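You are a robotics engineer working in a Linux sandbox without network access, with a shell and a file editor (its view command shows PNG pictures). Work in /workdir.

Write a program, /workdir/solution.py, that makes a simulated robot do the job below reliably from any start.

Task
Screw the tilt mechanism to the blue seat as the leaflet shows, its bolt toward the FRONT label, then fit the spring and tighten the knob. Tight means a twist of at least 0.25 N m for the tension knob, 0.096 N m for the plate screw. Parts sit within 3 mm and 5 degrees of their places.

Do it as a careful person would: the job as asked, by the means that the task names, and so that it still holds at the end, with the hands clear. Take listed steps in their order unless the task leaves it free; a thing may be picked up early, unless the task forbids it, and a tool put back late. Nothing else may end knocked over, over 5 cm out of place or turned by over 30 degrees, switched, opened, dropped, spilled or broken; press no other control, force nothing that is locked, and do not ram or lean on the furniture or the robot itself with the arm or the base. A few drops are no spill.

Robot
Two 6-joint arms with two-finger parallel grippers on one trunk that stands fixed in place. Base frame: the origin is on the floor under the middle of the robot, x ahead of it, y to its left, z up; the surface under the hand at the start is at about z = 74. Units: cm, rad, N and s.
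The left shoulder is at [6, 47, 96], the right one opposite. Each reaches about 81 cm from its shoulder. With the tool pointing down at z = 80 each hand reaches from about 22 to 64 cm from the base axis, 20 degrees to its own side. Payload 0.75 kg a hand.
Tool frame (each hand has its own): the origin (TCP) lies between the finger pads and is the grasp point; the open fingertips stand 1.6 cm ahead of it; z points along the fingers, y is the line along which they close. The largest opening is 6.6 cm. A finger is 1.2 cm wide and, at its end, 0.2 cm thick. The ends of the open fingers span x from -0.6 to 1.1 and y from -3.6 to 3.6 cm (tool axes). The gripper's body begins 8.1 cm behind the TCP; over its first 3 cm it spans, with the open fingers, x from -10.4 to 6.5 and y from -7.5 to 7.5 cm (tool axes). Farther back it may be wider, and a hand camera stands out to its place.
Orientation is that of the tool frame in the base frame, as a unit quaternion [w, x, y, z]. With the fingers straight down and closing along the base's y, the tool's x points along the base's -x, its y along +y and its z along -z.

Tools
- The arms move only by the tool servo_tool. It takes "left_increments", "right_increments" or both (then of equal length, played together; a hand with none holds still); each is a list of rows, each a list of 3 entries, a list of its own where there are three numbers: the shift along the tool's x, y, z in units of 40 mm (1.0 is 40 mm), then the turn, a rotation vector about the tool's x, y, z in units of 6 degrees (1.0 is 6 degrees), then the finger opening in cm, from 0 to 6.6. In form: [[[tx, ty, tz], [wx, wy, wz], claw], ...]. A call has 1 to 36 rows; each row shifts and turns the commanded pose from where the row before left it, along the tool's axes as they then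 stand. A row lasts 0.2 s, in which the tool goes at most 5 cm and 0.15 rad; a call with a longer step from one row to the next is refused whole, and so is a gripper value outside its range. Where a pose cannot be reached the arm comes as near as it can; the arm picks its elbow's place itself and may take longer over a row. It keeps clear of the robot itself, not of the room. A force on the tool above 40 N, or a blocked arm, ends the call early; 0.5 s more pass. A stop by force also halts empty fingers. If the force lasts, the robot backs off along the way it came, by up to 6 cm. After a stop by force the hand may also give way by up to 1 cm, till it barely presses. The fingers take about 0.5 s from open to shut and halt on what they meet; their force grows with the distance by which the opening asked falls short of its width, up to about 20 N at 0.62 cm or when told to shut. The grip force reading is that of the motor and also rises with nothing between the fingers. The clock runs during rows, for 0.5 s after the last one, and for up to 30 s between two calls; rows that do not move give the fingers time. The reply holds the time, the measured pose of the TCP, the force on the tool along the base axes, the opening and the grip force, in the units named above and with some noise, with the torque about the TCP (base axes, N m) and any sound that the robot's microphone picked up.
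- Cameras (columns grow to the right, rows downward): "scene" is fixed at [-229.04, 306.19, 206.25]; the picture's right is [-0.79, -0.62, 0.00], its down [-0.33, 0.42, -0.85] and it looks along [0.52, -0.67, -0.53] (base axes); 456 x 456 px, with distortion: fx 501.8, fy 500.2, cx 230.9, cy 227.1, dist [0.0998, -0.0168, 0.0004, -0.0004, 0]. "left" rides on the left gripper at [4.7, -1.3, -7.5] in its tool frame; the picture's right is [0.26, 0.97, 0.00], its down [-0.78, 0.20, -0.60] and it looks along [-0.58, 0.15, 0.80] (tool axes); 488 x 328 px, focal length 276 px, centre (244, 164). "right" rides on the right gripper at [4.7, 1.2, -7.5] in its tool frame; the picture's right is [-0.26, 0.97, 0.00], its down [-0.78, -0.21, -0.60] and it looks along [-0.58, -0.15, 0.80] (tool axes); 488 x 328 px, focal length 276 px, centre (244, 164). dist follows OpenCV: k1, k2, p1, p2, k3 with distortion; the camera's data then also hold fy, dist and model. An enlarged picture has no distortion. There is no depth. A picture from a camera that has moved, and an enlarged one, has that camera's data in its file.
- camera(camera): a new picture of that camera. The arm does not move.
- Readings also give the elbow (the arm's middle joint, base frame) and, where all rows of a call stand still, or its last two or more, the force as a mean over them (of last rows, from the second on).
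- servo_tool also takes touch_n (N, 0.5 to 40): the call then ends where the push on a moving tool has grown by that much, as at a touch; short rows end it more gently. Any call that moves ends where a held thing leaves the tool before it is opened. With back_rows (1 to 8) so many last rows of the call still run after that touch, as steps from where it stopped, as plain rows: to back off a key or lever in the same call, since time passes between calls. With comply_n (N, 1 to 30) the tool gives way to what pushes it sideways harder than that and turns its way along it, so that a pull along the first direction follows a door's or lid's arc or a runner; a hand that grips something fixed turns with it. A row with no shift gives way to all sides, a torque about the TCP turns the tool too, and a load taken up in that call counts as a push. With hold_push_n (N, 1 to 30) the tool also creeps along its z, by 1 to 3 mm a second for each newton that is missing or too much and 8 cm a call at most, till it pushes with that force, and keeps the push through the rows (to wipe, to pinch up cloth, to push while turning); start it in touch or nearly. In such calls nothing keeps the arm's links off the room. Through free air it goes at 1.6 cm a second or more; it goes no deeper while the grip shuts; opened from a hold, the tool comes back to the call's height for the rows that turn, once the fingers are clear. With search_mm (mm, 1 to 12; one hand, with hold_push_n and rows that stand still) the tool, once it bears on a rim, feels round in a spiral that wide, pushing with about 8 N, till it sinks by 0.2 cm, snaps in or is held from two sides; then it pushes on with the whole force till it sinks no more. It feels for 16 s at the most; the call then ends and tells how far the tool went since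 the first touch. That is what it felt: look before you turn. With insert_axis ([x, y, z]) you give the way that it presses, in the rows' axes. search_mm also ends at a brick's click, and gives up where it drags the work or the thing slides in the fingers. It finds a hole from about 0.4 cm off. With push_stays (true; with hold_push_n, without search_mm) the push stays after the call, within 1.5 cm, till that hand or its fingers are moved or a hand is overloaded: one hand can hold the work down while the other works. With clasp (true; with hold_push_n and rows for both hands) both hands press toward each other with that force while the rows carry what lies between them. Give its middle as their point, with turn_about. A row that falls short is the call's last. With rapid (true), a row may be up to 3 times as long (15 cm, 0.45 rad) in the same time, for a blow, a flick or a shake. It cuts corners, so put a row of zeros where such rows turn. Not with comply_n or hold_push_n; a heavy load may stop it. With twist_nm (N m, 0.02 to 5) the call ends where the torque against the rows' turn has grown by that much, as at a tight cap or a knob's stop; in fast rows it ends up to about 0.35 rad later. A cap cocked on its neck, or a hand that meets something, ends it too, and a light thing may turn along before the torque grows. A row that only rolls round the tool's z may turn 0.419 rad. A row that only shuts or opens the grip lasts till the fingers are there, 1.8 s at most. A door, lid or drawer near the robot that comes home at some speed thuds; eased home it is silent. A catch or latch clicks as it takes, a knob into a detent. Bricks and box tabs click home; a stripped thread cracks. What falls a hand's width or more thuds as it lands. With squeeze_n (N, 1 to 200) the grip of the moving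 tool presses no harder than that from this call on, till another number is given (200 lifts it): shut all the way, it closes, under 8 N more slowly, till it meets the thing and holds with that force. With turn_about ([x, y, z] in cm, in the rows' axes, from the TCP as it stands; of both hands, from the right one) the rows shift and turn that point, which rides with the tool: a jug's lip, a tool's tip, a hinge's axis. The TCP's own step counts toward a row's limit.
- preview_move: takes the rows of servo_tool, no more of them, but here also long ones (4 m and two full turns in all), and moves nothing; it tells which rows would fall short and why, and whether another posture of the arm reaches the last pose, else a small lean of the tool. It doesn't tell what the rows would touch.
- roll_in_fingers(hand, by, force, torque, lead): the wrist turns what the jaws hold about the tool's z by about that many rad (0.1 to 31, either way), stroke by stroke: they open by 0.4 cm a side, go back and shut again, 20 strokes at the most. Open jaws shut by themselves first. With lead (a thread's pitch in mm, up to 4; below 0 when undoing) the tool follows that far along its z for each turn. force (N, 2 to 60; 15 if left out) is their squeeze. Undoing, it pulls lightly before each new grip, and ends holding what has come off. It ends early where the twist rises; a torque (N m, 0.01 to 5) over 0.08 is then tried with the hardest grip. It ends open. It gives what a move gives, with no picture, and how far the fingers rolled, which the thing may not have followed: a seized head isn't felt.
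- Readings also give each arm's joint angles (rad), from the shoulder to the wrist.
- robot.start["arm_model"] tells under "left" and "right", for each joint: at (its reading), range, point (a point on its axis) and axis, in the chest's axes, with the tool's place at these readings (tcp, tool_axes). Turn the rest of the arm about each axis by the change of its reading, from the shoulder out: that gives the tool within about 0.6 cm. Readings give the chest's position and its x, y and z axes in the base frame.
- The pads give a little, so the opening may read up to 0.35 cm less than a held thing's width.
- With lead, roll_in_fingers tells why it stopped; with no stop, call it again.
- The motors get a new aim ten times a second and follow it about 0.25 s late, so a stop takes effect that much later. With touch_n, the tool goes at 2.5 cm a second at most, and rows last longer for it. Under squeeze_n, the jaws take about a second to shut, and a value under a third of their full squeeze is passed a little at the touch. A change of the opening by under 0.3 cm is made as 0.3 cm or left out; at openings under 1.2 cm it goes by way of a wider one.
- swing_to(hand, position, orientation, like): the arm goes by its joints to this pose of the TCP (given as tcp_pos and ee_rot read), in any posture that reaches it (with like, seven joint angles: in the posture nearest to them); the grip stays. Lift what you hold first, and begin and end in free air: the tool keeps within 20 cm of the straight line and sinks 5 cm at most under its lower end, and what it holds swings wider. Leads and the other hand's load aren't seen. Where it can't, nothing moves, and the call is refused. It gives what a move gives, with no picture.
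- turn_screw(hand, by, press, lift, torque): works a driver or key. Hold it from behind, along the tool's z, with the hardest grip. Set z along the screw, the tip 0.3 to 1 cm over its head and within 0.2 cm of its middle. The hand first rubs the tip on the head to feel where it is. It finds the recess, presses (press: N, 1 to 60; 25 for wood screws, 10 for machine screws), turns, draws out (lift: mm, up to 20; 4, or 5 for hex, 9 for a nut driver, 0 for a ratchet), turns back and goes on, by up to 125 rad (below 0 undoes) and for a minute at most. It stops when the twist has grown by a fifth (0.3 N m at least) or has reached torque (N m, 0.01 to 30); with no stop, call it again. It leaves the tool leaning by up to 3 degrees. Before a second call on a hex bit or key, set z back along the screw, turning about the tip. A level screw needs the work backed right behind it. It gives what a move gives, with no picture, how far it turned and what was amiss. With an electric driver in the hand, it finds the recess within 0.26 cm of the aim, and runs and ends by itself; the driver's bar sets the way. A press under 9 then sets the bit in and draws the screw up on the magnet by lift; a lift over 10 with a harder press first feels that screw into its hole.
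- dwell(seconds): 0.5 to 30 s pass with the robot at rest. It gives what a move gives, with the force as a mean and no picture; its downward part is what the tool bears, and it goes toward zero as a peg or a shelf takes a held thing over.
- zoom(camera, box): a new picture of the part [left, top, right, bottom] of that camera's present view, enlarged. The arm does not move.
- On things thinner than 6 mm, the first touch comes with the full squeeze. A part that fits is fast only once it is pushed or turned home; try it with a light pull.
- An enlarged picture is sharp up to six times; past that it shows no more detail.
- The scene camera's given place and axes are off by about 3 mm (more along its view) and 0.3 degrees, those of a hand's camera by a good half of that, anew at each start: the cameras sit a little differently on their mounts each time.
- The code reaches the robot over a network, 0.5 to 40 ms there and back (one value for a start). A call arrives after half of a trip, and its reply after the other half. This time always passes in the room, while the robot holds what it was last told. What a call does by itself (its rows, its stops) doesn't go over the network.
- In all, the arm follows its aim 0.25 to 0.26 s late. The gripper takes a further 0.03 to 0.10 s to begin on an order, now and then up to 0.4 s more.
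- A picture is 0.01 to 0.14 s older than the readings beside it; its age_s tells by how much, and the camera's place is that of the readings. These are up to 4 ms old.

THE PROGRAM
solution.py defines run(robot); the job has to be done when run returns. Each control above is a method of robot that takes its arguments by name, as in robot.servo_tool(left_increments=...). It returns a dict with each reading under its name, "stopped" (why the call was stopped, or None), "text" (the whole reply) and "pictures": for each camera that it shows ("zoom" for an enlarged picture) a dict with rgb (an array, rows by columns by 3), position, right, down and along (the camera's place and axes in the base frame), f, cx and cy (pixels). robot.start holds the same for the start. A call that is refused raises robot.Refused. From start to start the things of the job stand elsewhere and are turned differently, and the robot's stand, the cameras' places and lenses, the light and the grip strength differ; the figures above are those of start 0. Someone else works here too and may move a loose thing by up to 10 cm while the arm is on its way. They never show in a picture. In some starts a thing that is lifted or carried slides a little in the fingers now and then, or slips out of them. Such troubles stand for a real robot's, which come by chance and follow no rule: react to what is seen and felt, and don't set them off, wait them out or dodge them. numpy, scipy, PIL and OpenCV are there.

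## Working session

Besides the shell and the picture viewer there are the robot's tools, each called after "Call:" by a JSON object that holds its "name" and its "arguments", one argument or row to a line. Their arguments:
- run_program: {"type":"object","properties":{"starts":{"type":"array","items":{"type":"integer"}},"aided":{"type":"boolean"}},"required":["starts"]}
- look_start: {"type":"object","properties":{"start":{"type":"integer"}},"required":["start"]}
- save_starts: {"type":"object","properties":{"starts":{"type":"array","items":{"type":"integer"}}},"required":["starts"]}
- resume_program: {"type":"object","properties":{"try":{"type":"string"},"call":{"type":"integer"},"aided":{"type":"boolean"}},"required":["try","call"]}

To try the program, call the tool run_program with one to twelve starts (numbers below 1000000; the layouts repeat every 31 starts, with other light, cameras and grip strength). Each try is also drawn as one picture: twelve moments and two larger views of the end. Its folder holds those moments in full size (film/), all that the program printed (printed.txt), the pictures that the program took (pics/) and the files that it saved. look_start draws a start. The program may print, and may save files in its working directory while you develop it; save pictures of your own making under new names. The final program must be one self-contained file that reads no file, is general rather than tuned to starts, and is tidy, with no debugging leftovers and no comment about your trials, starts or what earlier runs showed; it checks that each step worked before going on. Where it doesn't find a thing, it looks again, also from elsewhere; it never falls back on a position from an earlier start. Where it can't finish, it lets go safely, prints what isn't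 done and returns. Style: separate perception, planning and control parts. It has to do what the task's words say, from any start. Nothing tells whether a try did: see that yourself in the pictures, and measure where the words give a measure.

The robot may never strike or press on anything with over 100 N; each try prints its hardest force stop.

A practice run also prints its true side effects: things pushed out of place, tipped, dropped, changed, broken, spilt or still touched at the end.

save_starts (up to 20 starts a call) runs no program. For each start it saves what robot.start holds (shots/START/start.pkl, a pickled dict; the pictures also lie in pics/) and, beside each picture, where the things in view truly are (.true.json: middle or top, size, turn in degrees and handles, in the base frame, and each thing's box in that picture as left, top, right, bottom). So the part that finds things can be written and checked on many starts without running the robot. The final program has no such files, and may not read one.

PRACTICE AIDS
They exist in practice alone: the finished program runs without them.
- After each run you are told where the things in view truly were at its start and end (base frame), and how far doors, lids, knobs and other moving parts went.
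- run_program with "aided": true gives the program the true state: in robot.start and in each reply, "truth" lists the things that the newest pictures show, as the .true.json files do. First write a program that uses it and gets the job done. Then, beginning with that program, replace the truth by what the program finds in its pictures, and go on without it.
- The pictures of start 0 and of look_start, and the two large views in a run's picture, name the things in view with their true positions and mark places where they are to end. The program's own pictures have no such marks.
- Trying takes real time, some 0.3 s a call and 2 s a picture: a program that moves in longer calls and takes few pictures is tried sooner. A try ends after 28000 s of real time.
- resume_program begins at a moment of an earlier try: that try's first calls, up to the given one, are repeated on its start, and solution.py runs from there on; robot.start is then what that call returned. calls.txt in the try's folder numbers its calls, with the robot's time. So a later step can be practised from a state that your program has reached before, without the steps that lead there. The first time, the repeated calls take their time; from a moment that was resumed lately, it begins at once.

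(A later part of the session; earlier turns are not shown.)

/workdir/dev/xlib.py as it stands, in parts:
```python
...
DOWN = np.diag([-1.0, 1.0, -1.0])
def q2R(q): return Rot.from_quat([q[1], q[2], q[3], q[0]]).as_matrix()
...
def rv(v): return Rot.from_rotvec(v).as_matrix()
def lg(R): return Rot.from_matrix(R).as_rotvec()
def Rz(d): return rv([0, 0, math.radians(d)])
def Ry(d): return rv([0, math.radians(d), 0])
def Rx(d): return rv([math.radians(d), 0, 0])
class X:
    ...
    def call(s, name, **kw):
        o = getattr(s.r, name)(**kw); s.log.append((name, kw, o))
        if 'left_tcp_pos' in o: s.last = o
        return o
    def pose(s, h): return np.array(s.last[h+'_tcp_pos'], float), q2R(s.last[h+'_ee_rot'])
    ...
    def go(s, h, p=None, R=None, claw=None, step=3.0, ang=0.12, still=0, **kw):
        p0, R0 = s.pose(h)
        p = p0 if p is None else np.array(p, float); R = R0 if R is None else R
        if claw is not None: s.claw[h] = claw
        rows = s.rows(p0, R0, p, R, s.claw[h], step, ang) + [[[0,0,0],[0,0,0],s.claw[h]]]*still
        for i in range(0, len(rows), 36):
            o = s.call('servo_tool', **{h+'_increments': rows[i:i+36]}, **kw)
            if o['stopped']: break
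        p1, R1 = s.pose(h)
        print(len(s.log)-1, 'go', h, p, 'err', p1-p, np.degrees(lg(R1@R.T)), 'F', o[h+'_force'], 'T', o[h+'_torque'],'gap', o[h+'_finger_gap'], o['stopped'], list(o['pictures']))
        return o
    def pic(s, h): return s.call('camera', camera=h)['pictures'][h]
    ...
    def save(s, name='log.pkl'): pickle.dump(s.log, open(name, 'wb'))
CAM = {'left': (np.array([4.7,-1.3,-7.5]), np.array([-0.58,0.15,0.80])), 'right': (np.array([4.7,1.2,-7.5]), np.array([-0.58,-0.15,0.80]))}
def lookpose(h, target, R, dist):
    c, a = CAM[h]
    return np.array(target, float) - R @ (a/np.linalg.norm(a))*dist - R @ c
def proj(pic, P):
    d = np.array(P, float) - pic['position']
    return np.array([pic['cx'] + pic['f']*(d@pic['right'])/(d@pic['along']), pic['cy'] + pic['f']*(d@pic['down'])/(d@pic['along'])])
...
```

View /workdir/m1.png

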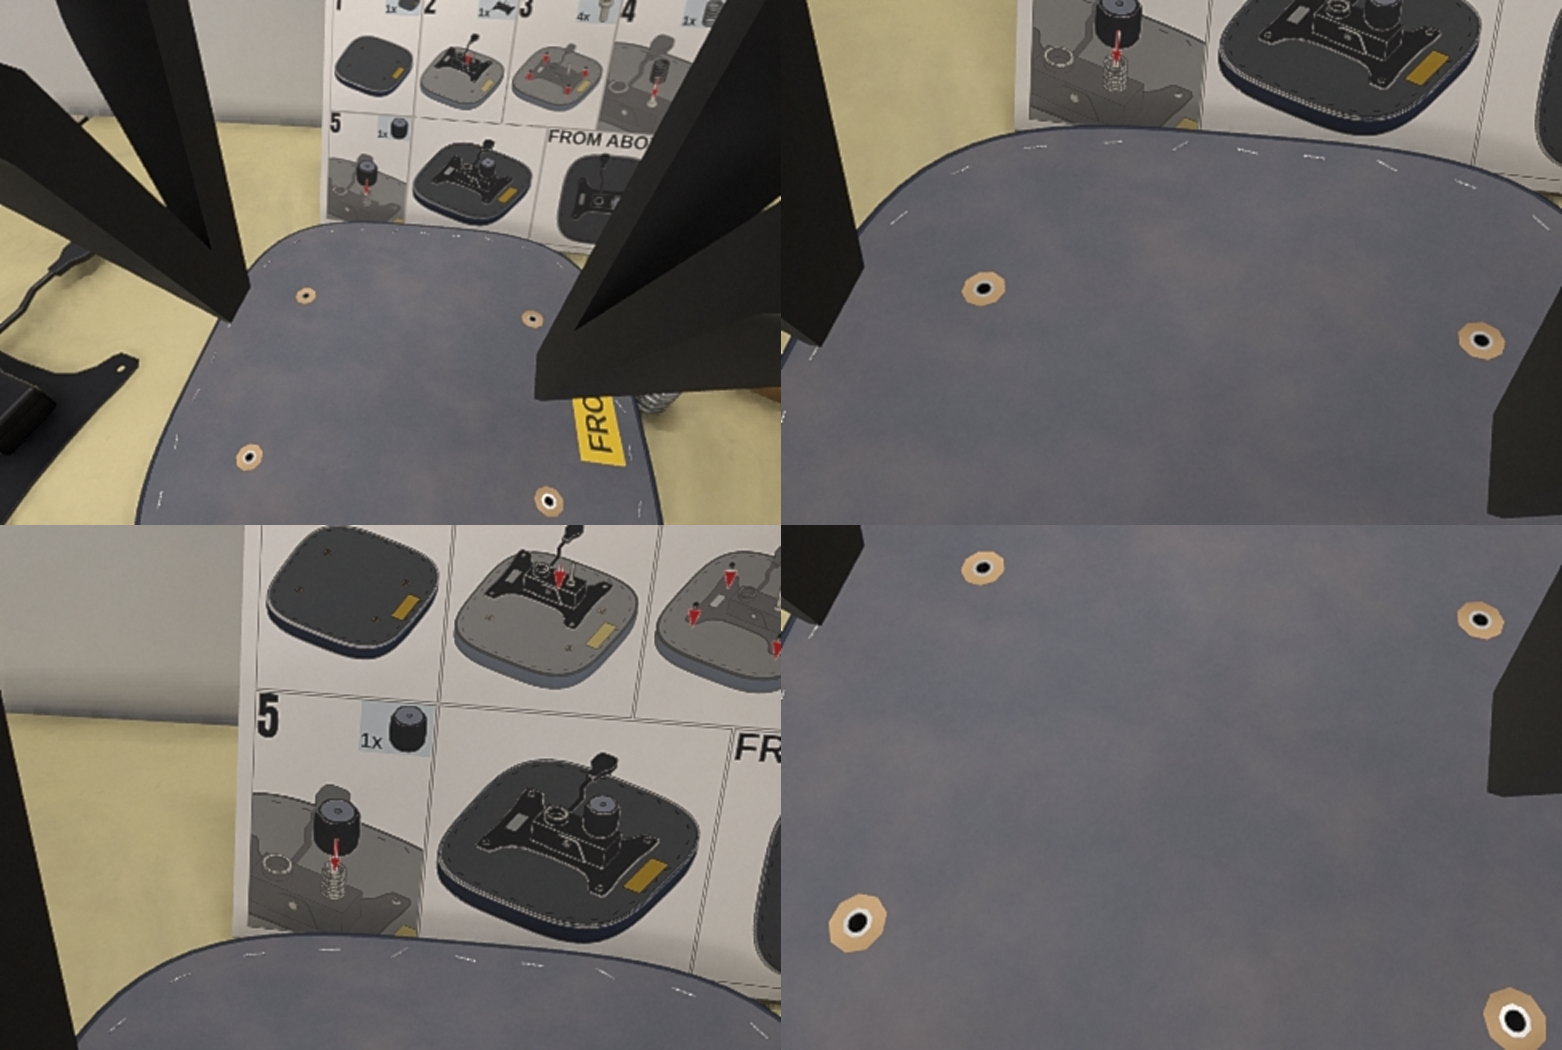

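View /workdir/m2.png

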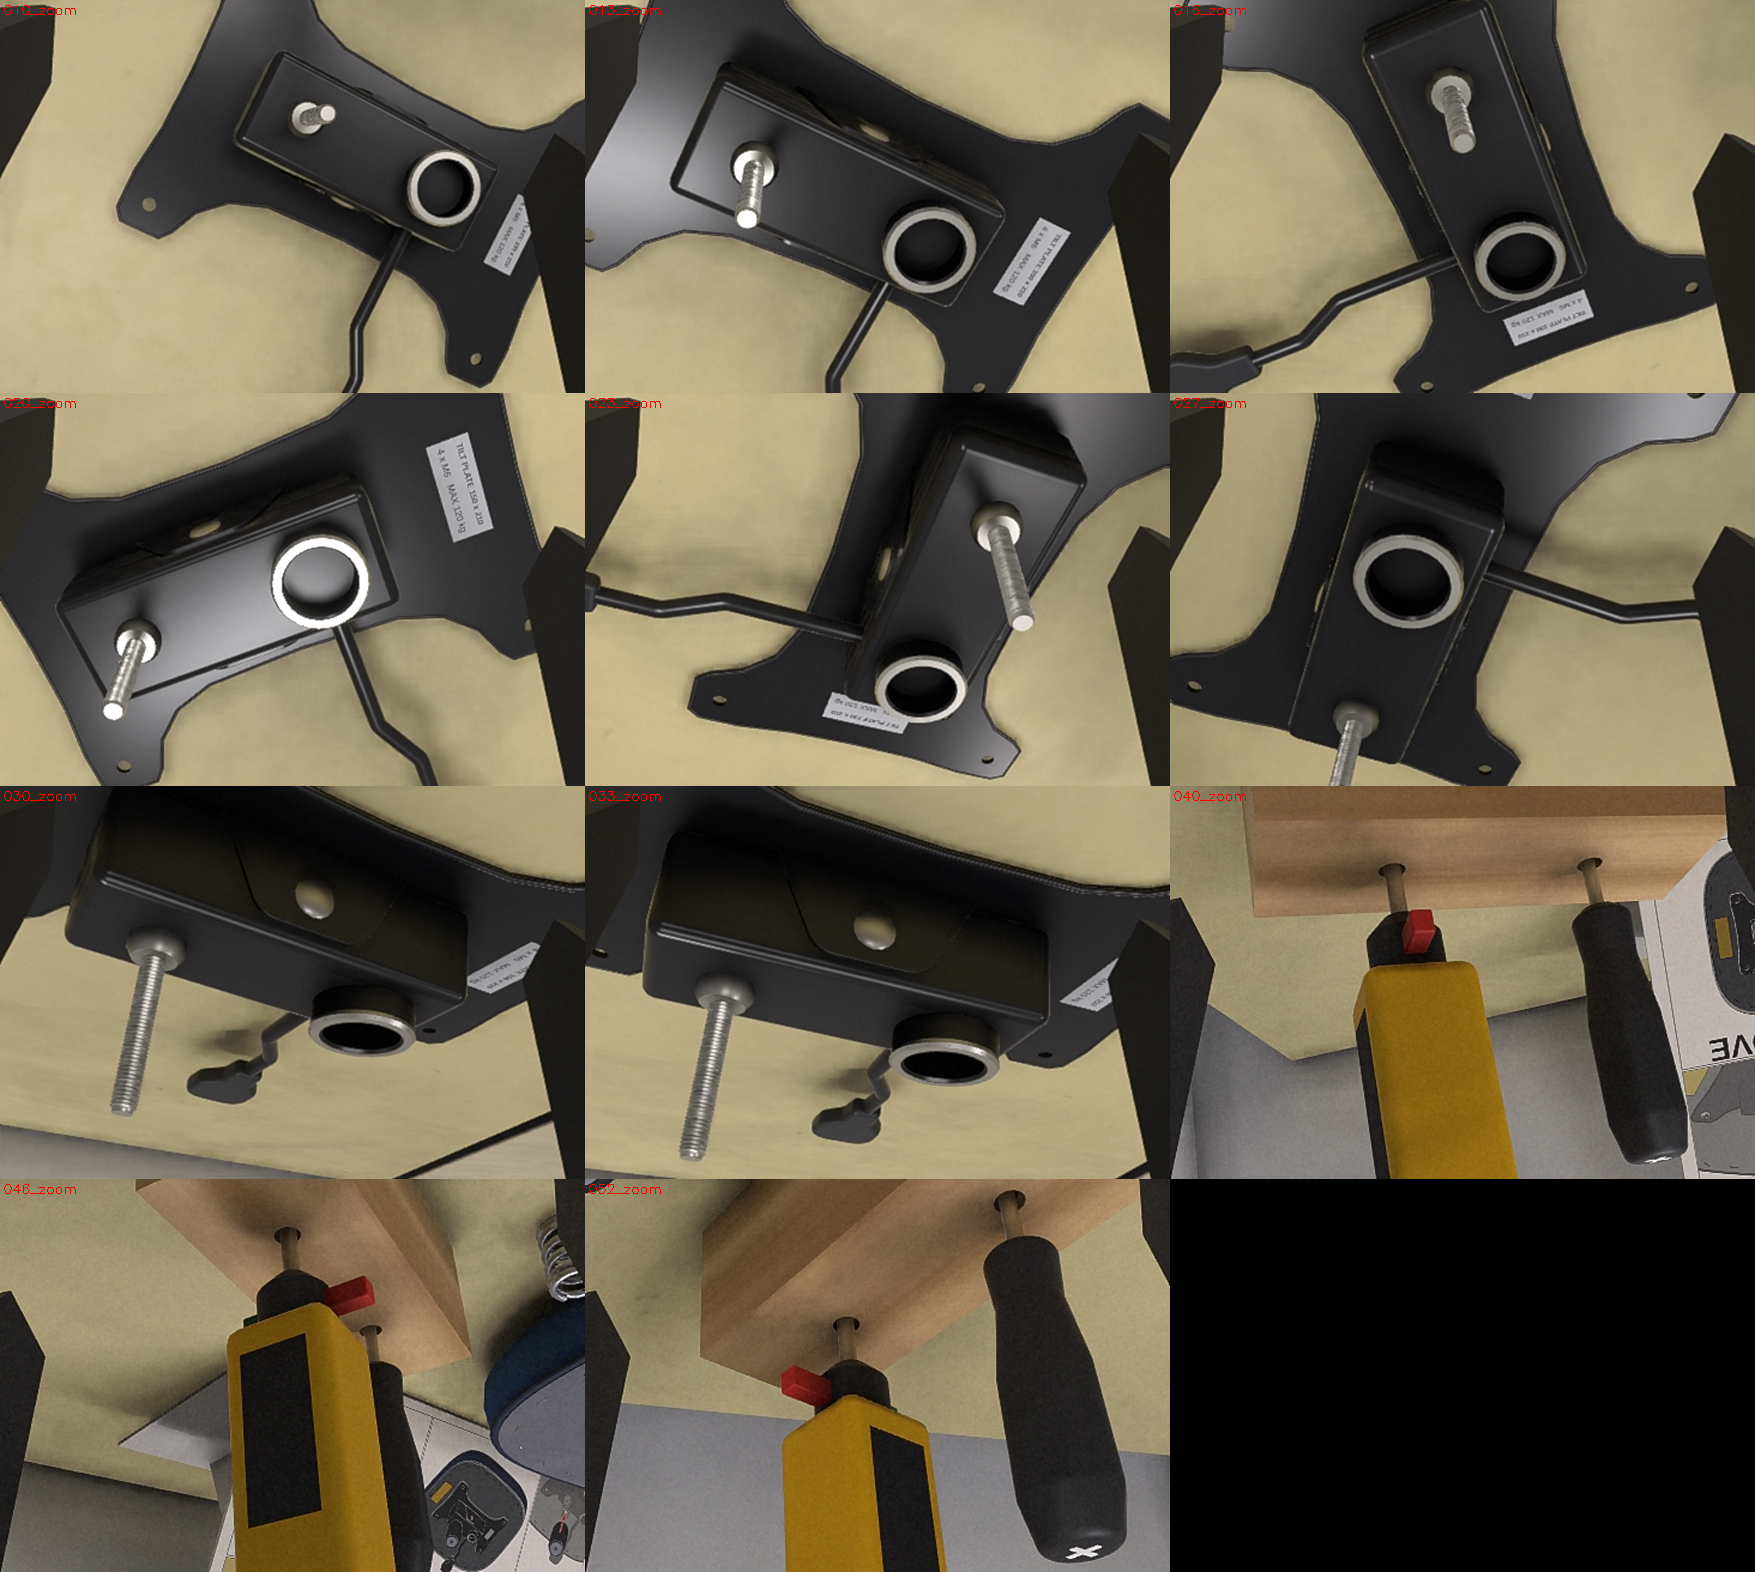

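```bash
cd /workdir; cat > dev/kin.py <<'E'
class Arm:
    def __init__(s, m, chest=(0,0,96)):
        s.at = np.array(m['at']); s.rng = np.array(m['range'])
        s.pt = np.array(m['point']) + chest; s.ax = np.array(m['axis'])
        s.tcp = np.array(m['tcp']) + chest
        U,_,V = np.linalg.svd(np.array(m['tool_axes']).T); s.R0 = U@V
        s.J = [0,1,3,4,5,6]
        for j in s.J: s.ax[j] /= np.linalg.norm(s.ax[j])
    def chain(s, q):
        R = np.eye(3); t = np.zeros(3); pts=[]; axs=[]
        for j in s.J:
            pts.append(R@s.pt[j]+t); axs.append(R@s.ax[j])
            Q = rv(s.ax[j]*(q[j]-s.at[j]))
            t = R@(s.pt[j]-Q@s.pt[j])+t; R = R@Q
        return R@s.tcp+t, R@s.R0, np.array(pts), np.array(axs)
    def fk(s, q): return s.chain(q)[:2]
    def jac(s, q):
        p,R,pts,axs = s.chain(q)
        return np.vstack([np.cross(axs, p-pts).T, axs.T])
    def ik(s, p, R, q0, n=60):
        q = np.array(q0, float)
        for _ in range(n):
            pp,RR = s.fk(q); e = np.r_[p-pp, lg(R@RR.T)*20]
            if np.linalg.norm(e)<1e-3: break
            J = s.jac(q)*np.array([1,1,1,20,20,20])[:,None]
            d = J.T@np.linalg.solve(J@J.T+0.5*np.eye(6), e)
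            d *= min(1, 0.3/np.abs(d).max())
            q[s.J] += d; q = np.clip(q, s.rng[:,0], s.rng[:,1])
        return q, np.linalg.norm(e)
E
cat > t1.py <<'E'
exec(open('dev/xlib.py').read()); exec(open('dev/kin.py').read())
L=pickle.load(open('runs/005_start0/log.pkl','rb'))
st=L[0][2]
A={h:Arm(st['arm_model'][h],np.array(st['chest position'])) for h in ('left','right')}
for n,kw,o in L:
    if n=='servo_tool':
        h='left' if 'left_increments' in kw else 'right'
        p,R=A[h].fk(o[h+'_joint angles'])
        print(h,np.array(o[h+'_joint angles']),p-o[h+'_tcp_pos'],np.degrees(lg(R@q2R(o[h+'_ee_rot']).T)))
for h in A:
    p,R,pts,axs=A[h].chain(np.zeros(7)); print(p,R,pts,axs,sep='\n')
print(L[2][2]['text'])
for s in (1,3,8,19):
    d=pickle.load(open(f'shots/{s}/start.pkl','rb'))
    a=Arm(d['arm_model']['right'],np.array(d['chest position'])); print(a.chain(np.zeros(7))[2][[1,2,4]].ravel())
for i in (3,4): 
    p=list(L[i][2]['pictures'].values())[0]; print({k:v for k,v in p.items() if k!='rgb'})
print(L[3][2]['truth'])
E
python3 t1.py; python3 - <<'E'
import pickle,cv2,numpy as np
# top-down rectified table views
out=[]
for s in (0,1,3,8,19,29):
    d=pickle.load(open(f'/workdir/shots/{s}/start.pkl','rb'))
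    ims=[]
    xs,ys=np.meshgrid(np.arange(100,0,-0.25),np.arange(70,-70,-0.25),indexing='ij')
    acc=np.zeros(xs.shape+(3,),np.uint8)
    for h in ('left','right'):
        p=d['pictures'][h]; P=np.stack([xs,ys,np.full_like(xs,74)],-1)-p['position']
        z=P@p['along']; u=p['cx']+p['f']*(P@p['right'])/z; v=p['cy']+p['f']*(P@p['down'])/z
        im=cv2.remap(p['rgb'],u.astype('f4'),v.astype('f4'),1); im[z<0]=0
        acc=np.maximum(acc,im)
    for x in range(10,100,10): cv2.line(acc,(0,(100-x)*4),(15,(100-x)*4),(255,0,0)); cv2.putText(acc,str(x),(16,(100-x)*4+4),0,0.35,(255,0,0))
    cv2.putText(acc,str(s),(50,20),0,0.6,(0,255,0))
    out.append(acc)
cv2.imwrite('/workdir/m1.png',np.vstack([np.hstack(out[:3]),np.hstack(out[3:])])[...,::-1])
E
```

```text
right [ 0.464 -0.286  0.     1.81  -0.002  1.62   0.461] [-0.003  0.012 -0.045] [-0.047  0.033 -0.102]
left [ 1.038  0.82   0.     0.243 -0.101  1.993  0.824] [ 0.017  0.024 -0.03 ] [ 0.066 -0.025  0.044]
left [0.253 0.506 0.    0.949 0.18  2.162 0.297] [ 0.046 -0.002  0.043] [-0.048 -0.104 -0.031]
left [ 0.236 -0.007  0.     1.881  0.042  1.478  0.215] [ 0.031 -0.018  0.039] [-0.06  -0.059  0.017]
left [0.3   0.106 0.    1.733 0.145 1.391 0.958] [ 0.021  0.043 -0.013] [ 0.002 -0.02  -0.034]
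left [ 0.049 -0.038  0.     1.937 -0.124  1.374 -0.784] [ 0.002  0.032 -0.043] [0.085 0.114 0.102]
left [ 0.405  0.332  0.     1.529 -0.007  1.276  1.798] [ 0.011  0.002 -0.054] [-0.073  0.037  0.044]
left [-0.213  0.208  0.     1.742  0.01   1.197 -1.953] [ 0.01   0.057 -0.051] [ 0.002 -0.022 -0.032]
left [ 0.581 -0.368  0.     2.852 -0.986  0.335  1.47 ] [-0.01   0.039 -0.02 ] [-0.005 -0.049 -0.057]
left [ 0.293 -0.408  0.     2.889 -0.545  0.159  0.656] [-0.003 -0.009 -0.002] [ 0.004  0.007 -0.001]
left [ 0.459 -0.309  0.     1.934  0.     1.515  0.459] [ 0.033  0.037 -0.024] [ 0.077 -0.016  0.047]
right [ 0.466 -0.293  0.     1.871 -0.003  1.567  0.463] [ 0.042 -0.007 -0.004] [ 0.105 -0.056 -0.096]
right [ 0.738 -0.469  0.     2.145 -0.461  1.047  0.892] [ 0.014 -0.022 -0.023] [-0.07  -0.025 -0.038]
right [ 0.73  -0.321  0.     2.471 -0.724  0.62   1.257] [-0.022  0.007 -0.018] [-0.061  0.037 -0.015]
right [ 0.733 -0.469  0.     2.18  -0.475  1.005  0.901] [ 0.02  -0.014  0.015] [ 0.002  0.037 -0.12 ]
right [-0.267 -0.257  0.     1.901  0.417  1.325 -1.201] [-0.005  0.049  0.011] [0.045 0.052 0.019]
right [-0.267 -0.173  0.     2.128  0.468  1.037 -1.354] [-0.009 -0.01   0.026] [ 0.151 -0.042 -0.075]
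right [-0.265 -0.225  0.     1.918  0.417  1.293 -1.223] [ 0.057 -0.002  0.005] [ 0.039 -0.04  -0.064]
right [ 0.784  0.625  0.     0.693 -0.464  1.908  1.682] [-0.011 -0.014 -0.066] [-0.051  0.11   0.003]
right [ 0.78   0.606  0.     1.065 -0.428  1.602  1.847] [ 0.024 -0.017 -0.033] [ 0.039  0.07  -0.09 ]
[ 11.953  47.013 175.956]
[[ 1.     0.001 -0.001]
 [-0.001  1.    -0.   ]
 [ 0.001  0.     1.   ]]
[[  6.01   47.01   91.18 ]
 [  6.01   47.01   95.99 ]
 [ 11.97   47.005 125.987]
 [ 11.967  47.011 145.989]
 [ 11.964  47.011 155.983]
 [ 11.957  47.007 166.455]]
[[ 0.  0. -1.]
 [-0.  1.  0.]
 [-0.  1.  0.]
 [ 0.  0. -1.]
 [-0.  1.  0.]
 [ 0.  0. -1.]]
[ 11.966 -46.992 175.956]
[[ 1.    -0.001 -0.001]
 [ 0.001  1.     0.   ]
 [ 0.001 -0.     1.   ]]
[[  6.01  -46.99   91.19 ]
 [  6.01  -46.99   95.99 ]
 [ 11.972 -46.987 125.99 ]
 [ 11.968 -46.988 145.989]
 [ 11.971 -46.986 155.984]
 [ 11.972 -46.986 166.465]]
[[ 0.  0.  1.]
 [-0.  1.  0.]
 [-0.  1. -0.]
 [ 0.  0.  1.]
 [-0.  1. -0.]
 [ 0.  0.  1.]]
t: 2.3
left_tcp_pos: [34.95, 1.52, 106.9]
left_ee_rot: [0.062, 0.084, 0.995, -0.008]
left_force: [-1.2, 1.9, -0.6]
left_torque: [-0.04, 0.03, 0.0]
left_finger_gap: 6.6
left_gripper_force: 0.0
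left_joint angles: [1.038, 0.82, 0.0, 0.243, -0.101, 1.993, 0.824]
left_elbow: [19.19, 24.59, 112.09]
left hand out of reach, approached as far as the arm can: row 3 (row 3: the arm is stretched; short by 1.9 cm and 0.07 rad)
right_tcp_pos: [30.26, -34.85, 107.88]
right_ee_rot: [-0.001, -0.002, 1.0, -0.002]
right_force: [3.9, 1.9, 1.7]
right_torque: [0.06, -0.08, 0.02]
right_finger_gap: 6.6
right_gripper_force: 0.2
right_joint angles: [0.466, -0.288, 0.0, 1.812, -0.002, 1.62, 0.463]
right_elbow: [3.5, -48.3, 126.51]
left joints allow a turn about the tool's z of: [3.84, -2.094]
chest position: [0.01, 0.01, 95.99]
chest axes: [[1.0, 0.0, 0.0], [0.0, 1.0, 0.0], [0.0, 0.0, 1.0]]
[  6.02  -47.01   96.     11.974 -47.014 126.003  11.979 -47.006 156.004]
[  6.    -47.     96.     11.96  -46.998 125.996  11.96  -47.003 155.994]
[  5.99  -47.01   96.     11.943 -47.012 126.003  11.952 -47.01  156.005]
[  6.01  -47.     96.01   11.966 -47.001 126.011  11.974 -46.994 156.012]
{'position': array([ 29.16,   1.15, 113.76]), 'right': array([-0.086,  0.996, -0.037]), 'down': array([0.72 , 0.088, 0.689]), 'along': array([ 0.689,  0.033, -0.724]), 'f': 275.5, 'cx': 244.0, 'cy': 164.0, 'age_s': 0.05}
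{'position': array([ 29.17,   1.15, 113.72]), 'right': array([-0.087,  0.996, -0.036]), 'down': array([0.72 , 0.087, 0.688]), 'along': array([ 0.688,  0.034, -0.725]), 'f': 606.1, 'cx': 244.0, 'cy': 194.8, 'age_s': 0.037}
[{'name': 'blue typist seat', 'centre': [47.0, 3.5, 76.9], 'size': [36.0, 38.0, 5.8], 'yaw': -90.0, 'tilt': 0, 'foot_top_z': [74.0, 79.8]}, {'name': 'tilt mechanism', 'centre': [47.9, 42.5, 78.9], 'size': [23.9, 28.4, 9.8], 'yaw': -103.0, 'tilt': 0, 'foot_top_z': [74.0, 83.8]}, {'name': 'tension spring', 'centre': [50.9, -18.2, 76.0], 'size': [3.0, 3.0, 4.0], 'yaw': -159.0, 'tilt': 0, 'foot_top_z': [74.0, 78.0]}, {'name': 'tension knob', 'centre': [41.6, -31.6, 76.4], 'size': [5.4, 5.4, 4.8], 'yaw': -64.0, 'tilt': 0, 'foot_top_z': [74.0, 78.8]}, {'name': 'plate screw', 'centre': [33.4, -34.1, 76.2], 'size': [1.1, 1.1, 2.0], 'yaw': -84.0, 'tilt': 0, 'foot_top_z': [75.2, 77.2]}, {'name': 'electric cross screwdriver', 'centre': [53.2, -35.9, 89.9], 'size': [4.2, 4.2, 13.4], 'yaw': -114.0, 'tilt': 0, 'foot_top_z': [83.2, 96.6]}, {'name': 'way bar (green end pushed in: it drives in; red: o', 'centre': [52.7, -35.7, 84.8], 'moves': 'slides', 'axis': [-0.92, 0.4, -0.01], 'now': 0.5, 'shut_open': [-0.5, 0.5]}, {'name': 'screw block', 'centre': [32.9, -28.9, 75.0], 'size': [15.0, 4.4, 2.0], 'yaw': -84.0, 'tilt': 0, 'foot_top_z': [74.0, 76.0]}, {'name': 'cross screwdriver', 'centre': [56.6, -28.3, 84.1], 'size': [3.2, 2.8, 19.0], 'yaw': -114.0, 'tilt': 1, 'foot_top_z': [74.6, 93.6]}, {'name': 'tool block', 'centre': [54.9, -32.0, 77.5], 'size': [19.0, 7.0, 7.0], 'yaw': -114.0, 'tilt': 0, 'foot_top_z': [74.0, 81.0]}]
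```

View /workdir/m1.png

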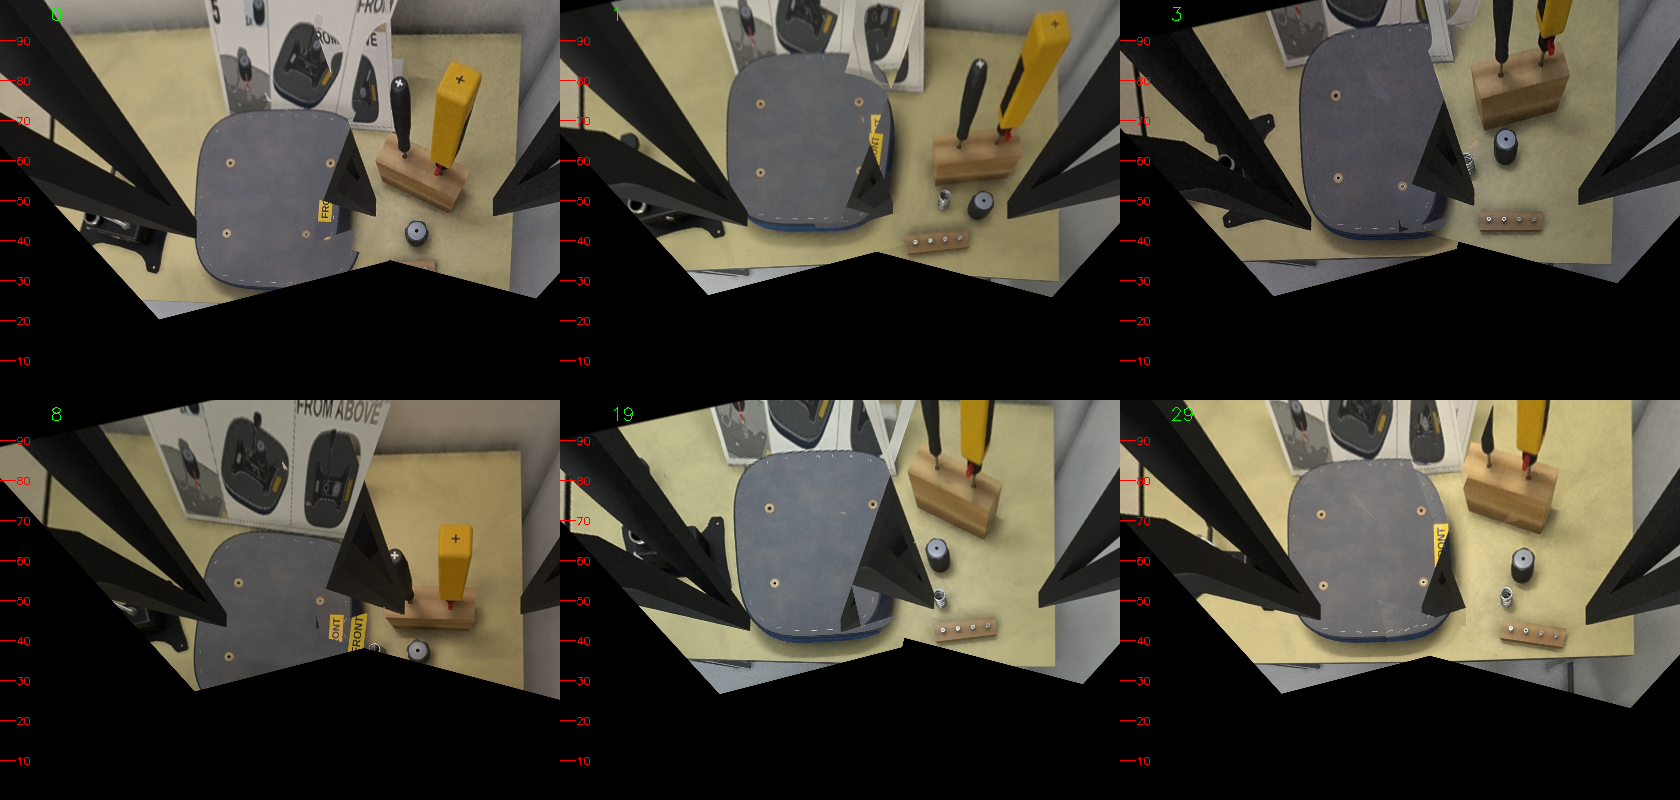

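View /workdir/runs/005_start0/film.png

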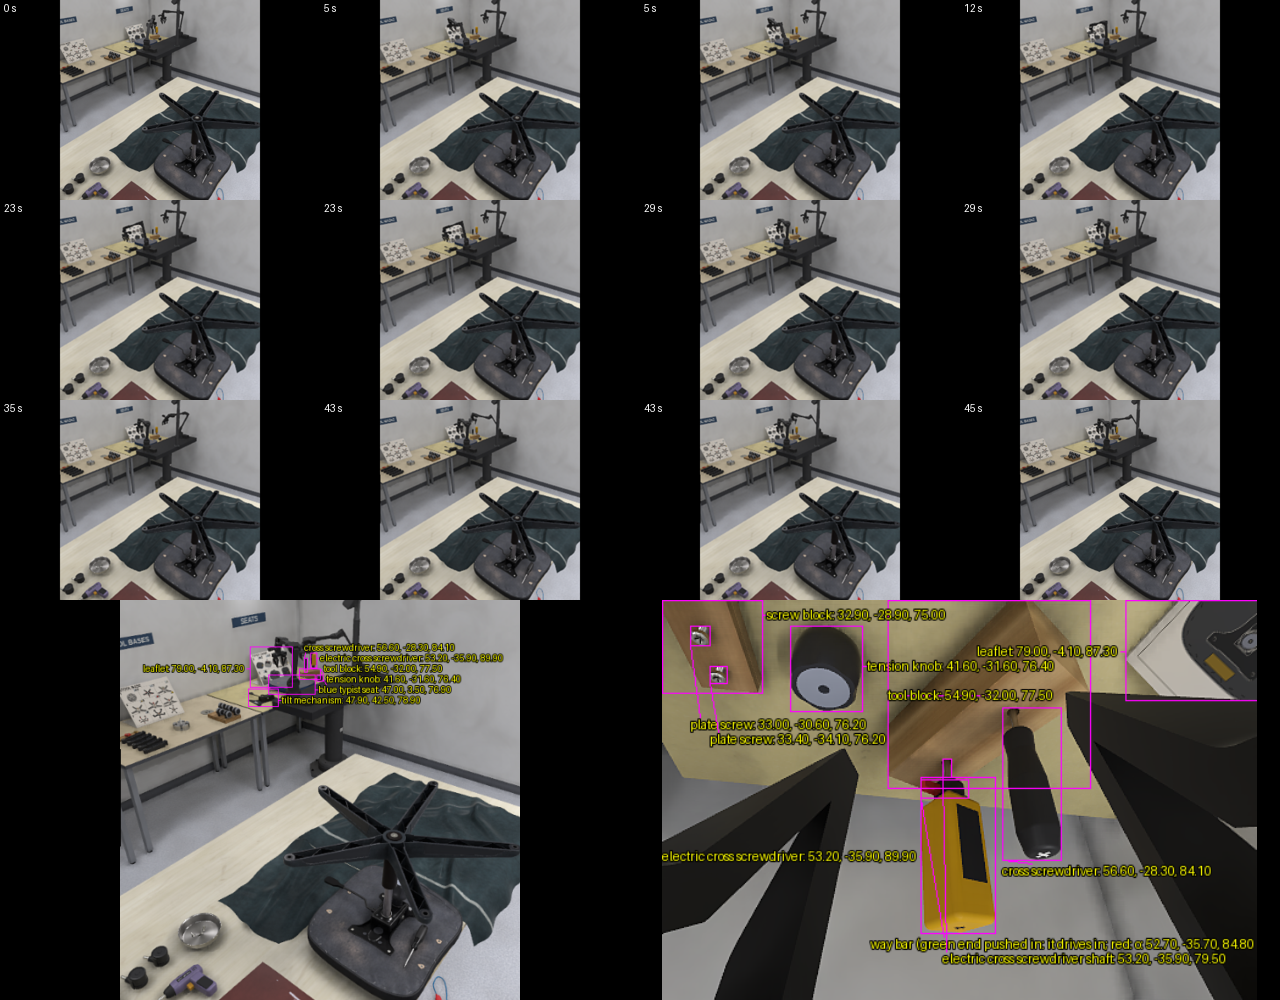

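```bash
cd /workdir; cat > dev/kin.py <<'E'
SIDE = {'left': -1.0, 'right': 1.0}
QLO = np.array([-3.054, -1.815, 0.035, -3.054, -1.833, -3.054]); QHI = np.array([3.054, 1.222, 3.107, 3.054, 2.199, 3.054])
UP = np.array([5.96, 0, 30.0]); FORE = 30.0; HAND = 19.97
def rz(a): c,s=math.cos(a),math.sin(a); return np.array([[c,-s,0],[s,c,0],[0,0,1.0]])
def ry(a): c,s=math.cos(a),math.sin(a); return np.array([[c,0,s],[0,1.0,0],[-s,0,c]])
def shoulder(h): return np.array([6.0, -47.0*SIDE[h], 96.0])
def q6(o,h): return np.delete(np.array(o[h+'_joint angles'],float),2)
def chain(h, q):
    s = SIDE[h]; S = shoulder(h)
    R1 = rz(s*q[0]); R2 = R1@ry(q[1]); E = S+R2@UP; R3 = R2@ry(q[2]); W = E+R3[:,2]*FORE
    R4 = R3@rz(s*q[3]); R5 = R4@ry(q[4]); R6 = R5@rz(s*q[5])
    return W+R6[:,2]*HAND, R6, np.array([S,S,E,W,W,W]), np.array([s*R1[:,2],R1[:,1],R1[:,1],s*R3[:,2],R4[:,1],s*R5[:,2]])
def fk(h,q): return chain(h,q)[:2]
def ik(h, p, R, flip=False):
    s = SIDE[h]; d = np.array(p)-R[:,2]*HAND-shoulder(h)
    a = math.atan2(d[1],d[0]); r = math.hypot(d[0],d[1]); L = np.linalg.norm(UP); off = math.atan2(UP[0],UP[2])
    c = (d@d-L*L-FORE*FORE)/(2*L*FORE)
    if abs(c)>1: return None
    b = math.acos(c); q1 = math.atan2(r,d[2])-math.atan2(FORE*math.sin(b),L+FORE*c)-off; q2 = b+off
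    M = (rz(a)@ry(q1+q2)).T@R
    k = -1 if flip else 1
    q4 = k*math.acos(np.clip(M[2,2],-1,1)); q3 = math.atan2(k*M[1,2],k*M[0,2]); q5 = math.atan2(k*M[2,1],-k*M[2,0])
    return np.array([s*a,q1,q2,s*q3,q4,s*q5])
def qok(q,m=0.1): return q is not None and (q>QLO+m).all() and (q<QHI-m).all() and q[2]>0.4
def goq(x, h, q1, step=0.1, still=0, claw=None):
    q0 = q6(x.last,h); n = max(1,int(math.ceil(np.abs(q1-q0).max()/step*1.0)))
    while True:
        P = [fk(h,q0+(q1-q0)*i/n) for i in range(n+1)]; P[0] = x.pose(h)
        if max(np.linalg.norm(P[i+1][0]-P[i][0]) for i in range(n))<4.5 and max(np.linalg.norm(lg(P[i][1].T@P[i+1][1])) for i in range(n))<0.14: break
        n += 1
    if claw is not None: x.claw[h]=claw
    rows = [[(P[i][1].T@(P[i+1][0]-P[i][0])/4).tolist(), (lg(P[i][1].T@P[i+1][1])/math.radians(6)).tolist(), x.claw[h]] for i in range(n)]+[[[0,0,0],[0,0,0],x.claw[h]]]*still
    for i in range(0,len(rows),36): o = x.call('servo_tool', **{h+'_increments': rows[i:i+36]})
    print(len(x.log)-1,'goq',h,q1,'err',q6(o,h)-q1,o['stopped'],[l for l in o['text'].split('\n') if 'reach' in l])
    return o
CAMR = {'left': np.array([[0.26,0.97,0],[-0.78,0.20,-0.60],[-0.58,0.15,0.80]]).T, 'right': np.array([[-0.26,0.97,0],[-0.78,-0.21,-0.60],[-0.58,-0.15,0.80]]).T}
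E
cat > dev/e3.py <<'E'
def run(robot):
    x = X(robot); rng = np.random.default_rng(1)
    seat = [t for t in robot.start['truth'] if 'seat' in t['name']][0]
    c = np.array(seat['centre']); c[2]=79.8
    nuts = np.array([c+Rz(seat['yaw'])@[a*10.5,b*7.5,0] for a in (-1,1) for b in (-1,1)])
    try:
        for h in ('left','right'):
            o = 'right' if h=='left' else 'left'
            x.go(o, [30, -45*SIDE[o], 112], DOWN)
            m = np.zeros((328,488),np.uint8)
            cv2.fillPoly(m,[np.array([[0,70],[165,62],[168,110],[30,328],[0,328]]),np.array([[335,112],[488,200],[488,328],[370,328],[318,150]])],1)
            if h=='right': m=m[:,::-1]
            m=cv2.dilate(m,np.ones((21,21),np.uint8)); m[:14]=m[-14:]=1; m[:,:14]=m[:,-14:]=1
            qs=[]
            while len(qs)<30:
                R = Rz(rng.uniform(-180,180))@Ry(rng.uniform(-60,50))@Rx(rng.uniform(-50,50))@DOWN
                p = lookpose(h, c+np.r_[rng.uniform(-14,14,2),0], R, rng.uniform(26,48))
                q = ik(h,p,R)
                if not qok(q) or p[2]<95 or q[4]<0.35 or p[2]-R[2,2]*20<100 or p[0]<20 or p[0]>62 or p[1]*SIDE[h]>22 or abs(q[3])>1.6: continue
                D = (nuts-p-R@CAM[h][0])@R@CAMR[h]; uv = (D[:,:2]/D[:,2:]*275.5+[244,164]).astype(int)
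                if (D[:,2]<5).any() or (uv<0).any() or (uv>=[488,328]).any() or m[uv[:,1],uv[:,0]].any(): continue
                qs.append(q)
            cur = q6(x.last,h)
            while qs:
                i = int(np.argmin([np.abs(q-cur).max() for q in qs])); cur = qs.pop(i)
                goq(x,h,cur,still=2); x.pic(h)
            goq(x,h,ik(h,[30,-25*SIDE[h],110],DOWN))
    finally:
        x.save()
E
cat dev/xlib.py dev/kin.py dev/e3.py > solution.py; cat > t1.py <<'E'
exec(open('dev/xlib.py').read()); exec(open('dev/kin.py').read())
L=pickle.load(open('runs/005_start0/log.pkl','rb'))
for n,kw,o in L[:20]:
    if n=='servo_tool':
        h='left' if 'left_increments' in kw else 'right'
        p,R=fk(h,q6(o,h)); print(p-o[h+'_tcp_pos'],np.degrees(lg(R@q2R(o[h+'_ee_rot']).T)), ik(h,p,R)-q6(o,h))
for h in ('left','right'):
    ps=[];Rs=[]
    for s in range(34):
        d=pickle.load(open(f'shots/{s}/start.pkl','rb')); pic=d['pictures'][h]; R=q2R(d[h+'_ee_rot'])
        ps.append(R.T@(pic['position']-d[h+'_tcp_pos'])); Rs.append(R.T@np.array([pic['right'],pic['down'],pic['along']]).T)
    print(h,np.mean(ps,0),np.std(ps,0)); print(np.array2string(np.mean(Rs,0),precision=4),np.std(Rs,0))
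E
python3 t1.py
```

```text
[-0.012  0.005 -0.034] [-0.05   0.072 -0.063] [-0.  0. -0.  0.  0. -0.]
[-0.001  0.004 -0.019] [ 0.078  0.024 -0.007] [ 0. -0.  0.  0. -0.  0.]
[ 0.033 -0.022  0.059] [-0.075 -0.056 -0.076] [ 0.  0. -0.  0.  0.  0.]
[ 0.013 -0.037  0.051] [-0.071 -0.01  -0.028] [ 0.  0.  0.  0. -0.  0.]
[ 0.008  0.025 -0.002] [-0.035  0.013 -0.08 ] [ 0.  0.  0.  0. -0.  0.]
[-0.022  0.018 -0.031] [0.113 0.153 0.056] [ 0.  0. -0. -0.  0.  0.]
[ 0.003 -0.012 -0.045] [-0.118  0.046 -0.002] [-0. -0.  0. -0.  0.  0.]
left [ 4.712 -1.267 -7.532] [0.072 0.066 0.016]
[[ 0.2564 -0.776  -0.5762]
 [ 0.9666  0.2058  0.1529]
 [-0.     -0.5962  0.8029]] [[0.001 0.001 0.001]
 [0.    0.001 0.001]
 [0.001 0.001 0.001]]
right [ 4.715  1.246 -7.496] [0.042 0.05  0.02 ]
[[-0.2562 -0.7759 -0.5765]
 [ 0.9666 -0.2055 -0.1529]
 [ 0.0002 -0.5965  0.8026]] [[0.001 0.001 0.001]
 [0.    0.001 0.001]
 [0.001 0.001 0.001]]
```

Call:
{"name": "run_program", "arguments": {
  "starts": [4,8],
  "aided": true
}}

```text
start 4: the program ran to its end; ended at 173 s after 125 calls; force stops 0; side effects: none; picture: runs/006_start4/film.png
truly, at the start (base frame, cm): blue typist seat middle [45.4, 1.0, 76.9], turned -89.0 degrees; tilt mechanism middle [43.5, 37.0, 78.9], turned -83.0 degrees; tension spring middle [40.5, -26.6, 76.0], turned -73.0 degrees; tension knob middle [39.0, -35.8, 76.4], turned -82.0 degrees; electric cross screwdriver middle [50.1, -34.8, 89.9], turned -127.0 degrees; way bar (green end pushed in: it drives in; red: o middle [49.7, -34.5, 84.8], slid to 0.5 (shut -0.5, open 0.5); cross screwdriver middle [55.2, -28.2, 84.1], turned -127.0 degrees; screw block middle [26.7, -27.7, 75.0], turned -78.0 degrees; tool block middle [52.7, -31.5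, 77.5], turned -127.0 degrees
truly, at the end (base frame, cm): blue typist seat middle [45.4, 1.0, 76.9], turned -89.0 degrees; tilt mechanism middle [43.5, 37.0, 78.9], turned -83.0 degrees; tension spring middle [40.5, -26.6, 76.0], turned -73.0 degrees; tension knob middle [39.0, -35.8, 76.4], turned -82.0 degrees; electric cross screwdriver middle [48.2, -38.0, 89.9], turned -124.0 degrees; way bar (green end pushed in: it drives in; red: o middle [47.9, -37.7, 84.8], slid to 0.5 (shut -0.5, open 0.5); cross screwdriver middle [53.1, -31.0, 84.1], turned -124.0 degrees; screw block middle [26.7, -27.7, 75.0], turned -78.0 degrees; tool block middle [50.8, -34.4, 77.5], turned -124.0 degrees
truly, parts that move: way bar (green end pushed in: it drives in; red: o slides from -5 (shut) to 5 (open) mm: 5 at the start, 5 to 5 on the way, 5 at the end; electric cross screwdriver shaft turns from 0 (shut) to 360 (open) degrees: 0 at the start, 0 to 0 on the way, 0 at the end
0.015 -0.005  0.018 -0.001 -0.018] None []
82 goq right [ 0.387  0.003  2.078  0.781  1.282 -0.634] err [ 0.009 -0.012  0.004 -0.006 -0.011  0.004] None []
84 goq right [ 0.184  0.156  1.733  0.698  1.723 -0.387] err [-0.008  0.001  0.009  0.009 -0.002 -0.009] None []
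86 goq right [ 0.287  0.239  1.287  0.386  1.994 -0.659] err [-0.004  0.007 -0.013  0.001  0.013  0.008] None []
88 goq right [ 0.517  0.66   0.74   0.178  1.699 -1.184] err [ 0.008 -0.011  0.017 -0.007 -0.001 -0.001] None []
90 goq right [ 0.424  0.708  0.794  0.345  1.749 -1.445] err [-0.     0.016 -0.047  0.001  0.009  0.003] None []
92 goq right [ 0.236  0.388  1.129  0.171  1.712 -1.538] err [ 0.     0.038 -0.015  0.002  0.014 -0.001] None []
94 goq right [ 0.599  0.451  1.188  0.079  1.298 -1.142] err [ 0.007 -0.023 -0.005 -0.018  0.009  0.004] None []
96 goq right [ 0.688  0.424  0.932 -0.282  1.873 -1.087] err [ 0.001  0.005  0.047  0.004 -0.026  0.012] None []
98 goq right [1.066 0.503 0.949 0.118 1.706 0.015] err [ 0.004 -0.013 -0.01  -0.02   0.011 -0.005] None []
100 goq right [ 1.341  0.523  1.231 -0.411  1.479  0.187] err [ 0.003  0.002 -0.023  0.01   0.01  -0.   ] None []
102 goq right [ 1.341  0.081  1.831 -0.373  0.964  0.481] err [-0.001  0.024 -0.002 -0.011  0.006  0.002] None []
104 goq right [ 0.559 -0.23   1.811  0.667  1.039  1.469] err [-0.027 -0.     0.015  0.04   0.008 -0.041] None []
106 goq right [0.786 0.171 1.527 0.444 0.909 1.91 ] err [ 0.001 -0.01   0.002 -0.004  0.009  0.013] None []
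108 goq right [0.655 0.481 1.105 0.605 1.004 2.304] err [-0.001  0.001 -0.007 -0.005  0.001 -0.002] None []
110 goq right [0.576 0.511 1.048 0.751 1.184 1.881] err [ 0.005 -0.    -0.003 -0.002 -0.002  0.013] None []
112 goq right [0.225 0.686 1.076 1.115 1.271 2.136] err [-0.002  0.014 -0.029  0.004  0.005 -0.005] None []
114 goq right [0.303 0.401 1.633 1.065 0.733 2.544] err [ 0.002  0.02   0.006  0.012  0.004 -0.01 ] None []
116 goq right [0.076 0.288 1.659 0.869 1.055 2.951] err [ 0.006 -0.004  0.003  0.014 -0.003 -0.01 ] None []
118 goq right [ 1.155  0.076  1.87  -0.301  0.372  2.225] err [ 0.     0.015 -0.008 -0.027  0.026  0.025] None []
120 goq right [ 1.51   0.482  1.056 -0.644  1.16   2.753] err [ 0.008 -0.021  0.016 -0.014 -0.003  0.005] None []
123 goq right [ 0.228  0.113  1.708  0.489  1.131 -2.594] err [ 0.001  0.02   0.006  0.014 -0.007 -0.005] None []
125 goq right [ 0.742 -0.106  1.559  0.     1.688  0.742] err [ 0.007 -0.002  0.014 -0.009 -0.007  0.003] None []

start 8: the program ran to its end; ended at 165 s after 124 calls; force stops 0; side effects: none; picture: runs/006_start8/film.png
truly, at the start (base frame, cm): blue typist seat middle [41.3, -1.5, 76.9], turned -93.0 degrees; tilt mechanism middle [46.1, 38.0, 78.9], turned -72.0 degrees; tension spring middle [37.7, -23.9, 76.0], turned -92.0 degrees; tension knob middle [37.1, -34.1, 76.4], turned 41.0 degrees; electric cross screwdriver middle [46.6, -41.3, 89.9], turned -93.0 degrees; way bar (green end pushed in: it drives in; red: o middle [46.1, -41.2, 84.8], slid to 0.5 (shut -0.5, open 0.5); cross screwdriver middle [47.0, -32.9, 84.1], turned -93.0 degrees; tool block middle [46.9, -37.0, 77.5], turned -93.0 degrees; screw block middle [26.6, -33.6, 75.0], turned -78.0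 degrees; leaflet middle [77.0, 3.8, 87.3], turned -94.0 degrees
truly, at the end (base frame, cm): blue typist seat middle [41.3, -1.5, 76.9], turned -93.0 degrees; tilt mechanism middle [46.1, 38.0, 78.9], turned -72.0 degrees; tension spring middle [37.7, -23.9, 76.0], turned -92.0 degrees; tension knob middle [37.1, -34.1, 76.4], turned 41.0 degrees; plate screw middle [25.6, -28.4, 76.2], turned -78.0 degrees; plate screw middle [26.3, -31.8, 76.2], turned -78.0 degrees; plate screw middle [27.0, -35.3, 76.2], turned -78.0 degrees; plate screw middle [27.7, -38.7, 76.2], turned -78.0 degrees; cross screwdriver middle [47.0, -32.9, 84.1], turned -93.0 degrees; electric cross screwdriver middle [46.6, -41.3, 89.9], turned -93.0 degrees; screw block middle [26.6, -33.6, 75.0], turned -78.0 degrees; tool block middle [46.9, -37.0, 77.5], turned -93.0 degrees
truly, parts that move: way bar (green end pushed in: it drives in; red: o slides from -5 (shut) to 5 (open) mm: 5 at the start, 5 to 5 on the way, 5 at the end; electric cross screwdriver shaft turns from 0 (shut) to 360 (open) degrees: 0 at the start, 0 to 0 on the way, 0 at the end
786] err [-0.001  0.002  0.004  0.002 -0.    -0.001] None []
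82 goq right [ 1.282  0.295  1.672 -1.048  0.934 -2.189] err [ 0.006 -0.009  0.009 -0.003  0.008  0.011] None []
84 goq right [ 0.704  0.226  1.232 -0.273  1.78  -1.043] err [ 0.001  0.036 -0.012  0.002 -0.003 -0.013] None []
86 goq right [ 0.514  0.428  1.132  0.177  1.542 -1.215] err [-0.003 -0.025  0.001 -0.002  0.006  0.004] None []
88 goq right [ 0.201  0.218  1.383  0.166  1.636 -1.587] err [ 0.     0.025 -0.006  0.012 -0.011  0.002] None []
90 goq right [ 1.3    0.351  1.284 -0.5    1.742 -0.458] err [ 0.016 -0.018  0.022 -0.015  0.007  0.008] None []
92 goq right [1.119 0.331 1.223 0.118 1.599 0.055] err [ 0.003  0.008 -0.005 -0.006  0.012  0.003] None []
94 goq right [ 1.415  0.409  1.419 -0.405  1.44   0.283] err [-0.007 -0.006 -0.018  0.004  0.002 -0.005] None []
96 goq right [ 1.286 -0.337  2.089 -0.465  1.259 -0.257] err [ 0.009  0.009  0.014 -0.006 -0.008  0.018] None []
98 goq right [ 0.561 -0.388  1.951  0.66   1.052  1.484] err [-0.009  0.009  0.006  0.01   0.013 -0.02 ] None []
100 goq right [0.817 0.019 1.724 0.442 0.855 1.921] err [-0.004 -0.014 -0.007  0.003  0.007  0.002] None []
102 goq right [0.666 0.301 1.386 0.641 0.915 2.243] err [ 0.001  0.006 -0.011 -0.006  0.001 -0.002] None []
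104 goq right [0.579 0.325 1.344 0.785 1.103 1.8  ] err [ 0.002 -0.006  0.007  0.    -0.01   0.005] None []
106 goq right [0.194 0.519 1.37  1.149 1.245 2.003] err [-0.     0.005 -0.016 -0.004  0.005  0.004] None []
108 goq right [0.273 0.267 1.845 1.142 0.721 2.421] err [-0.001  0.026 -0.007  0.01   0.009 -0.002] None []
110 goq right [0.018 0.161 1.843 0.89  1.059 2.862] err [ 0.005 -0.011  0.011  0.012 -0.01  -0.003] None []
112 goq right [0.951 0.19  1.364 0.005 0.907 2.572] err [ 0.011 -0.008  0.011 -0.022  0.008  0.018] None []
114 goq right [ 1.194  0.632  0.764 -0.236  1.298  2.539] err [ 0.005 -0.002  0.002 -0.008 -0.008 -0.   ] None []
116 goq right [ 1.183  0.546  0.675 -0.146  1.338  2.36 ] err [-0.001  0.035 -0.012  0.001  0.008 -0.006] None []
118 goq right [ 1.283  0.62   0.752 -0.509  1.332  2.704] err [-0.004 -0.03  -0.015  0.005  0.001 -0.009] None []
120 goq right [0.908 0.685 0.509 0.223 1.477 2.259] err [ 0.001  0.006 -0.005 -0.012  0.008  0.008] None []
122 goq right [0.109 0.725 0.738 0.881 1.472 2.698] err [-0.004  0.019 -0.021  0.007  0.008 -0.005] None []
124 goq right [ 0.742 -0.106  1.559  0.     1.688  0.742] err [ 0.005  0.019 -0.013  0.01  -0.004  0.01 ] None []
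```

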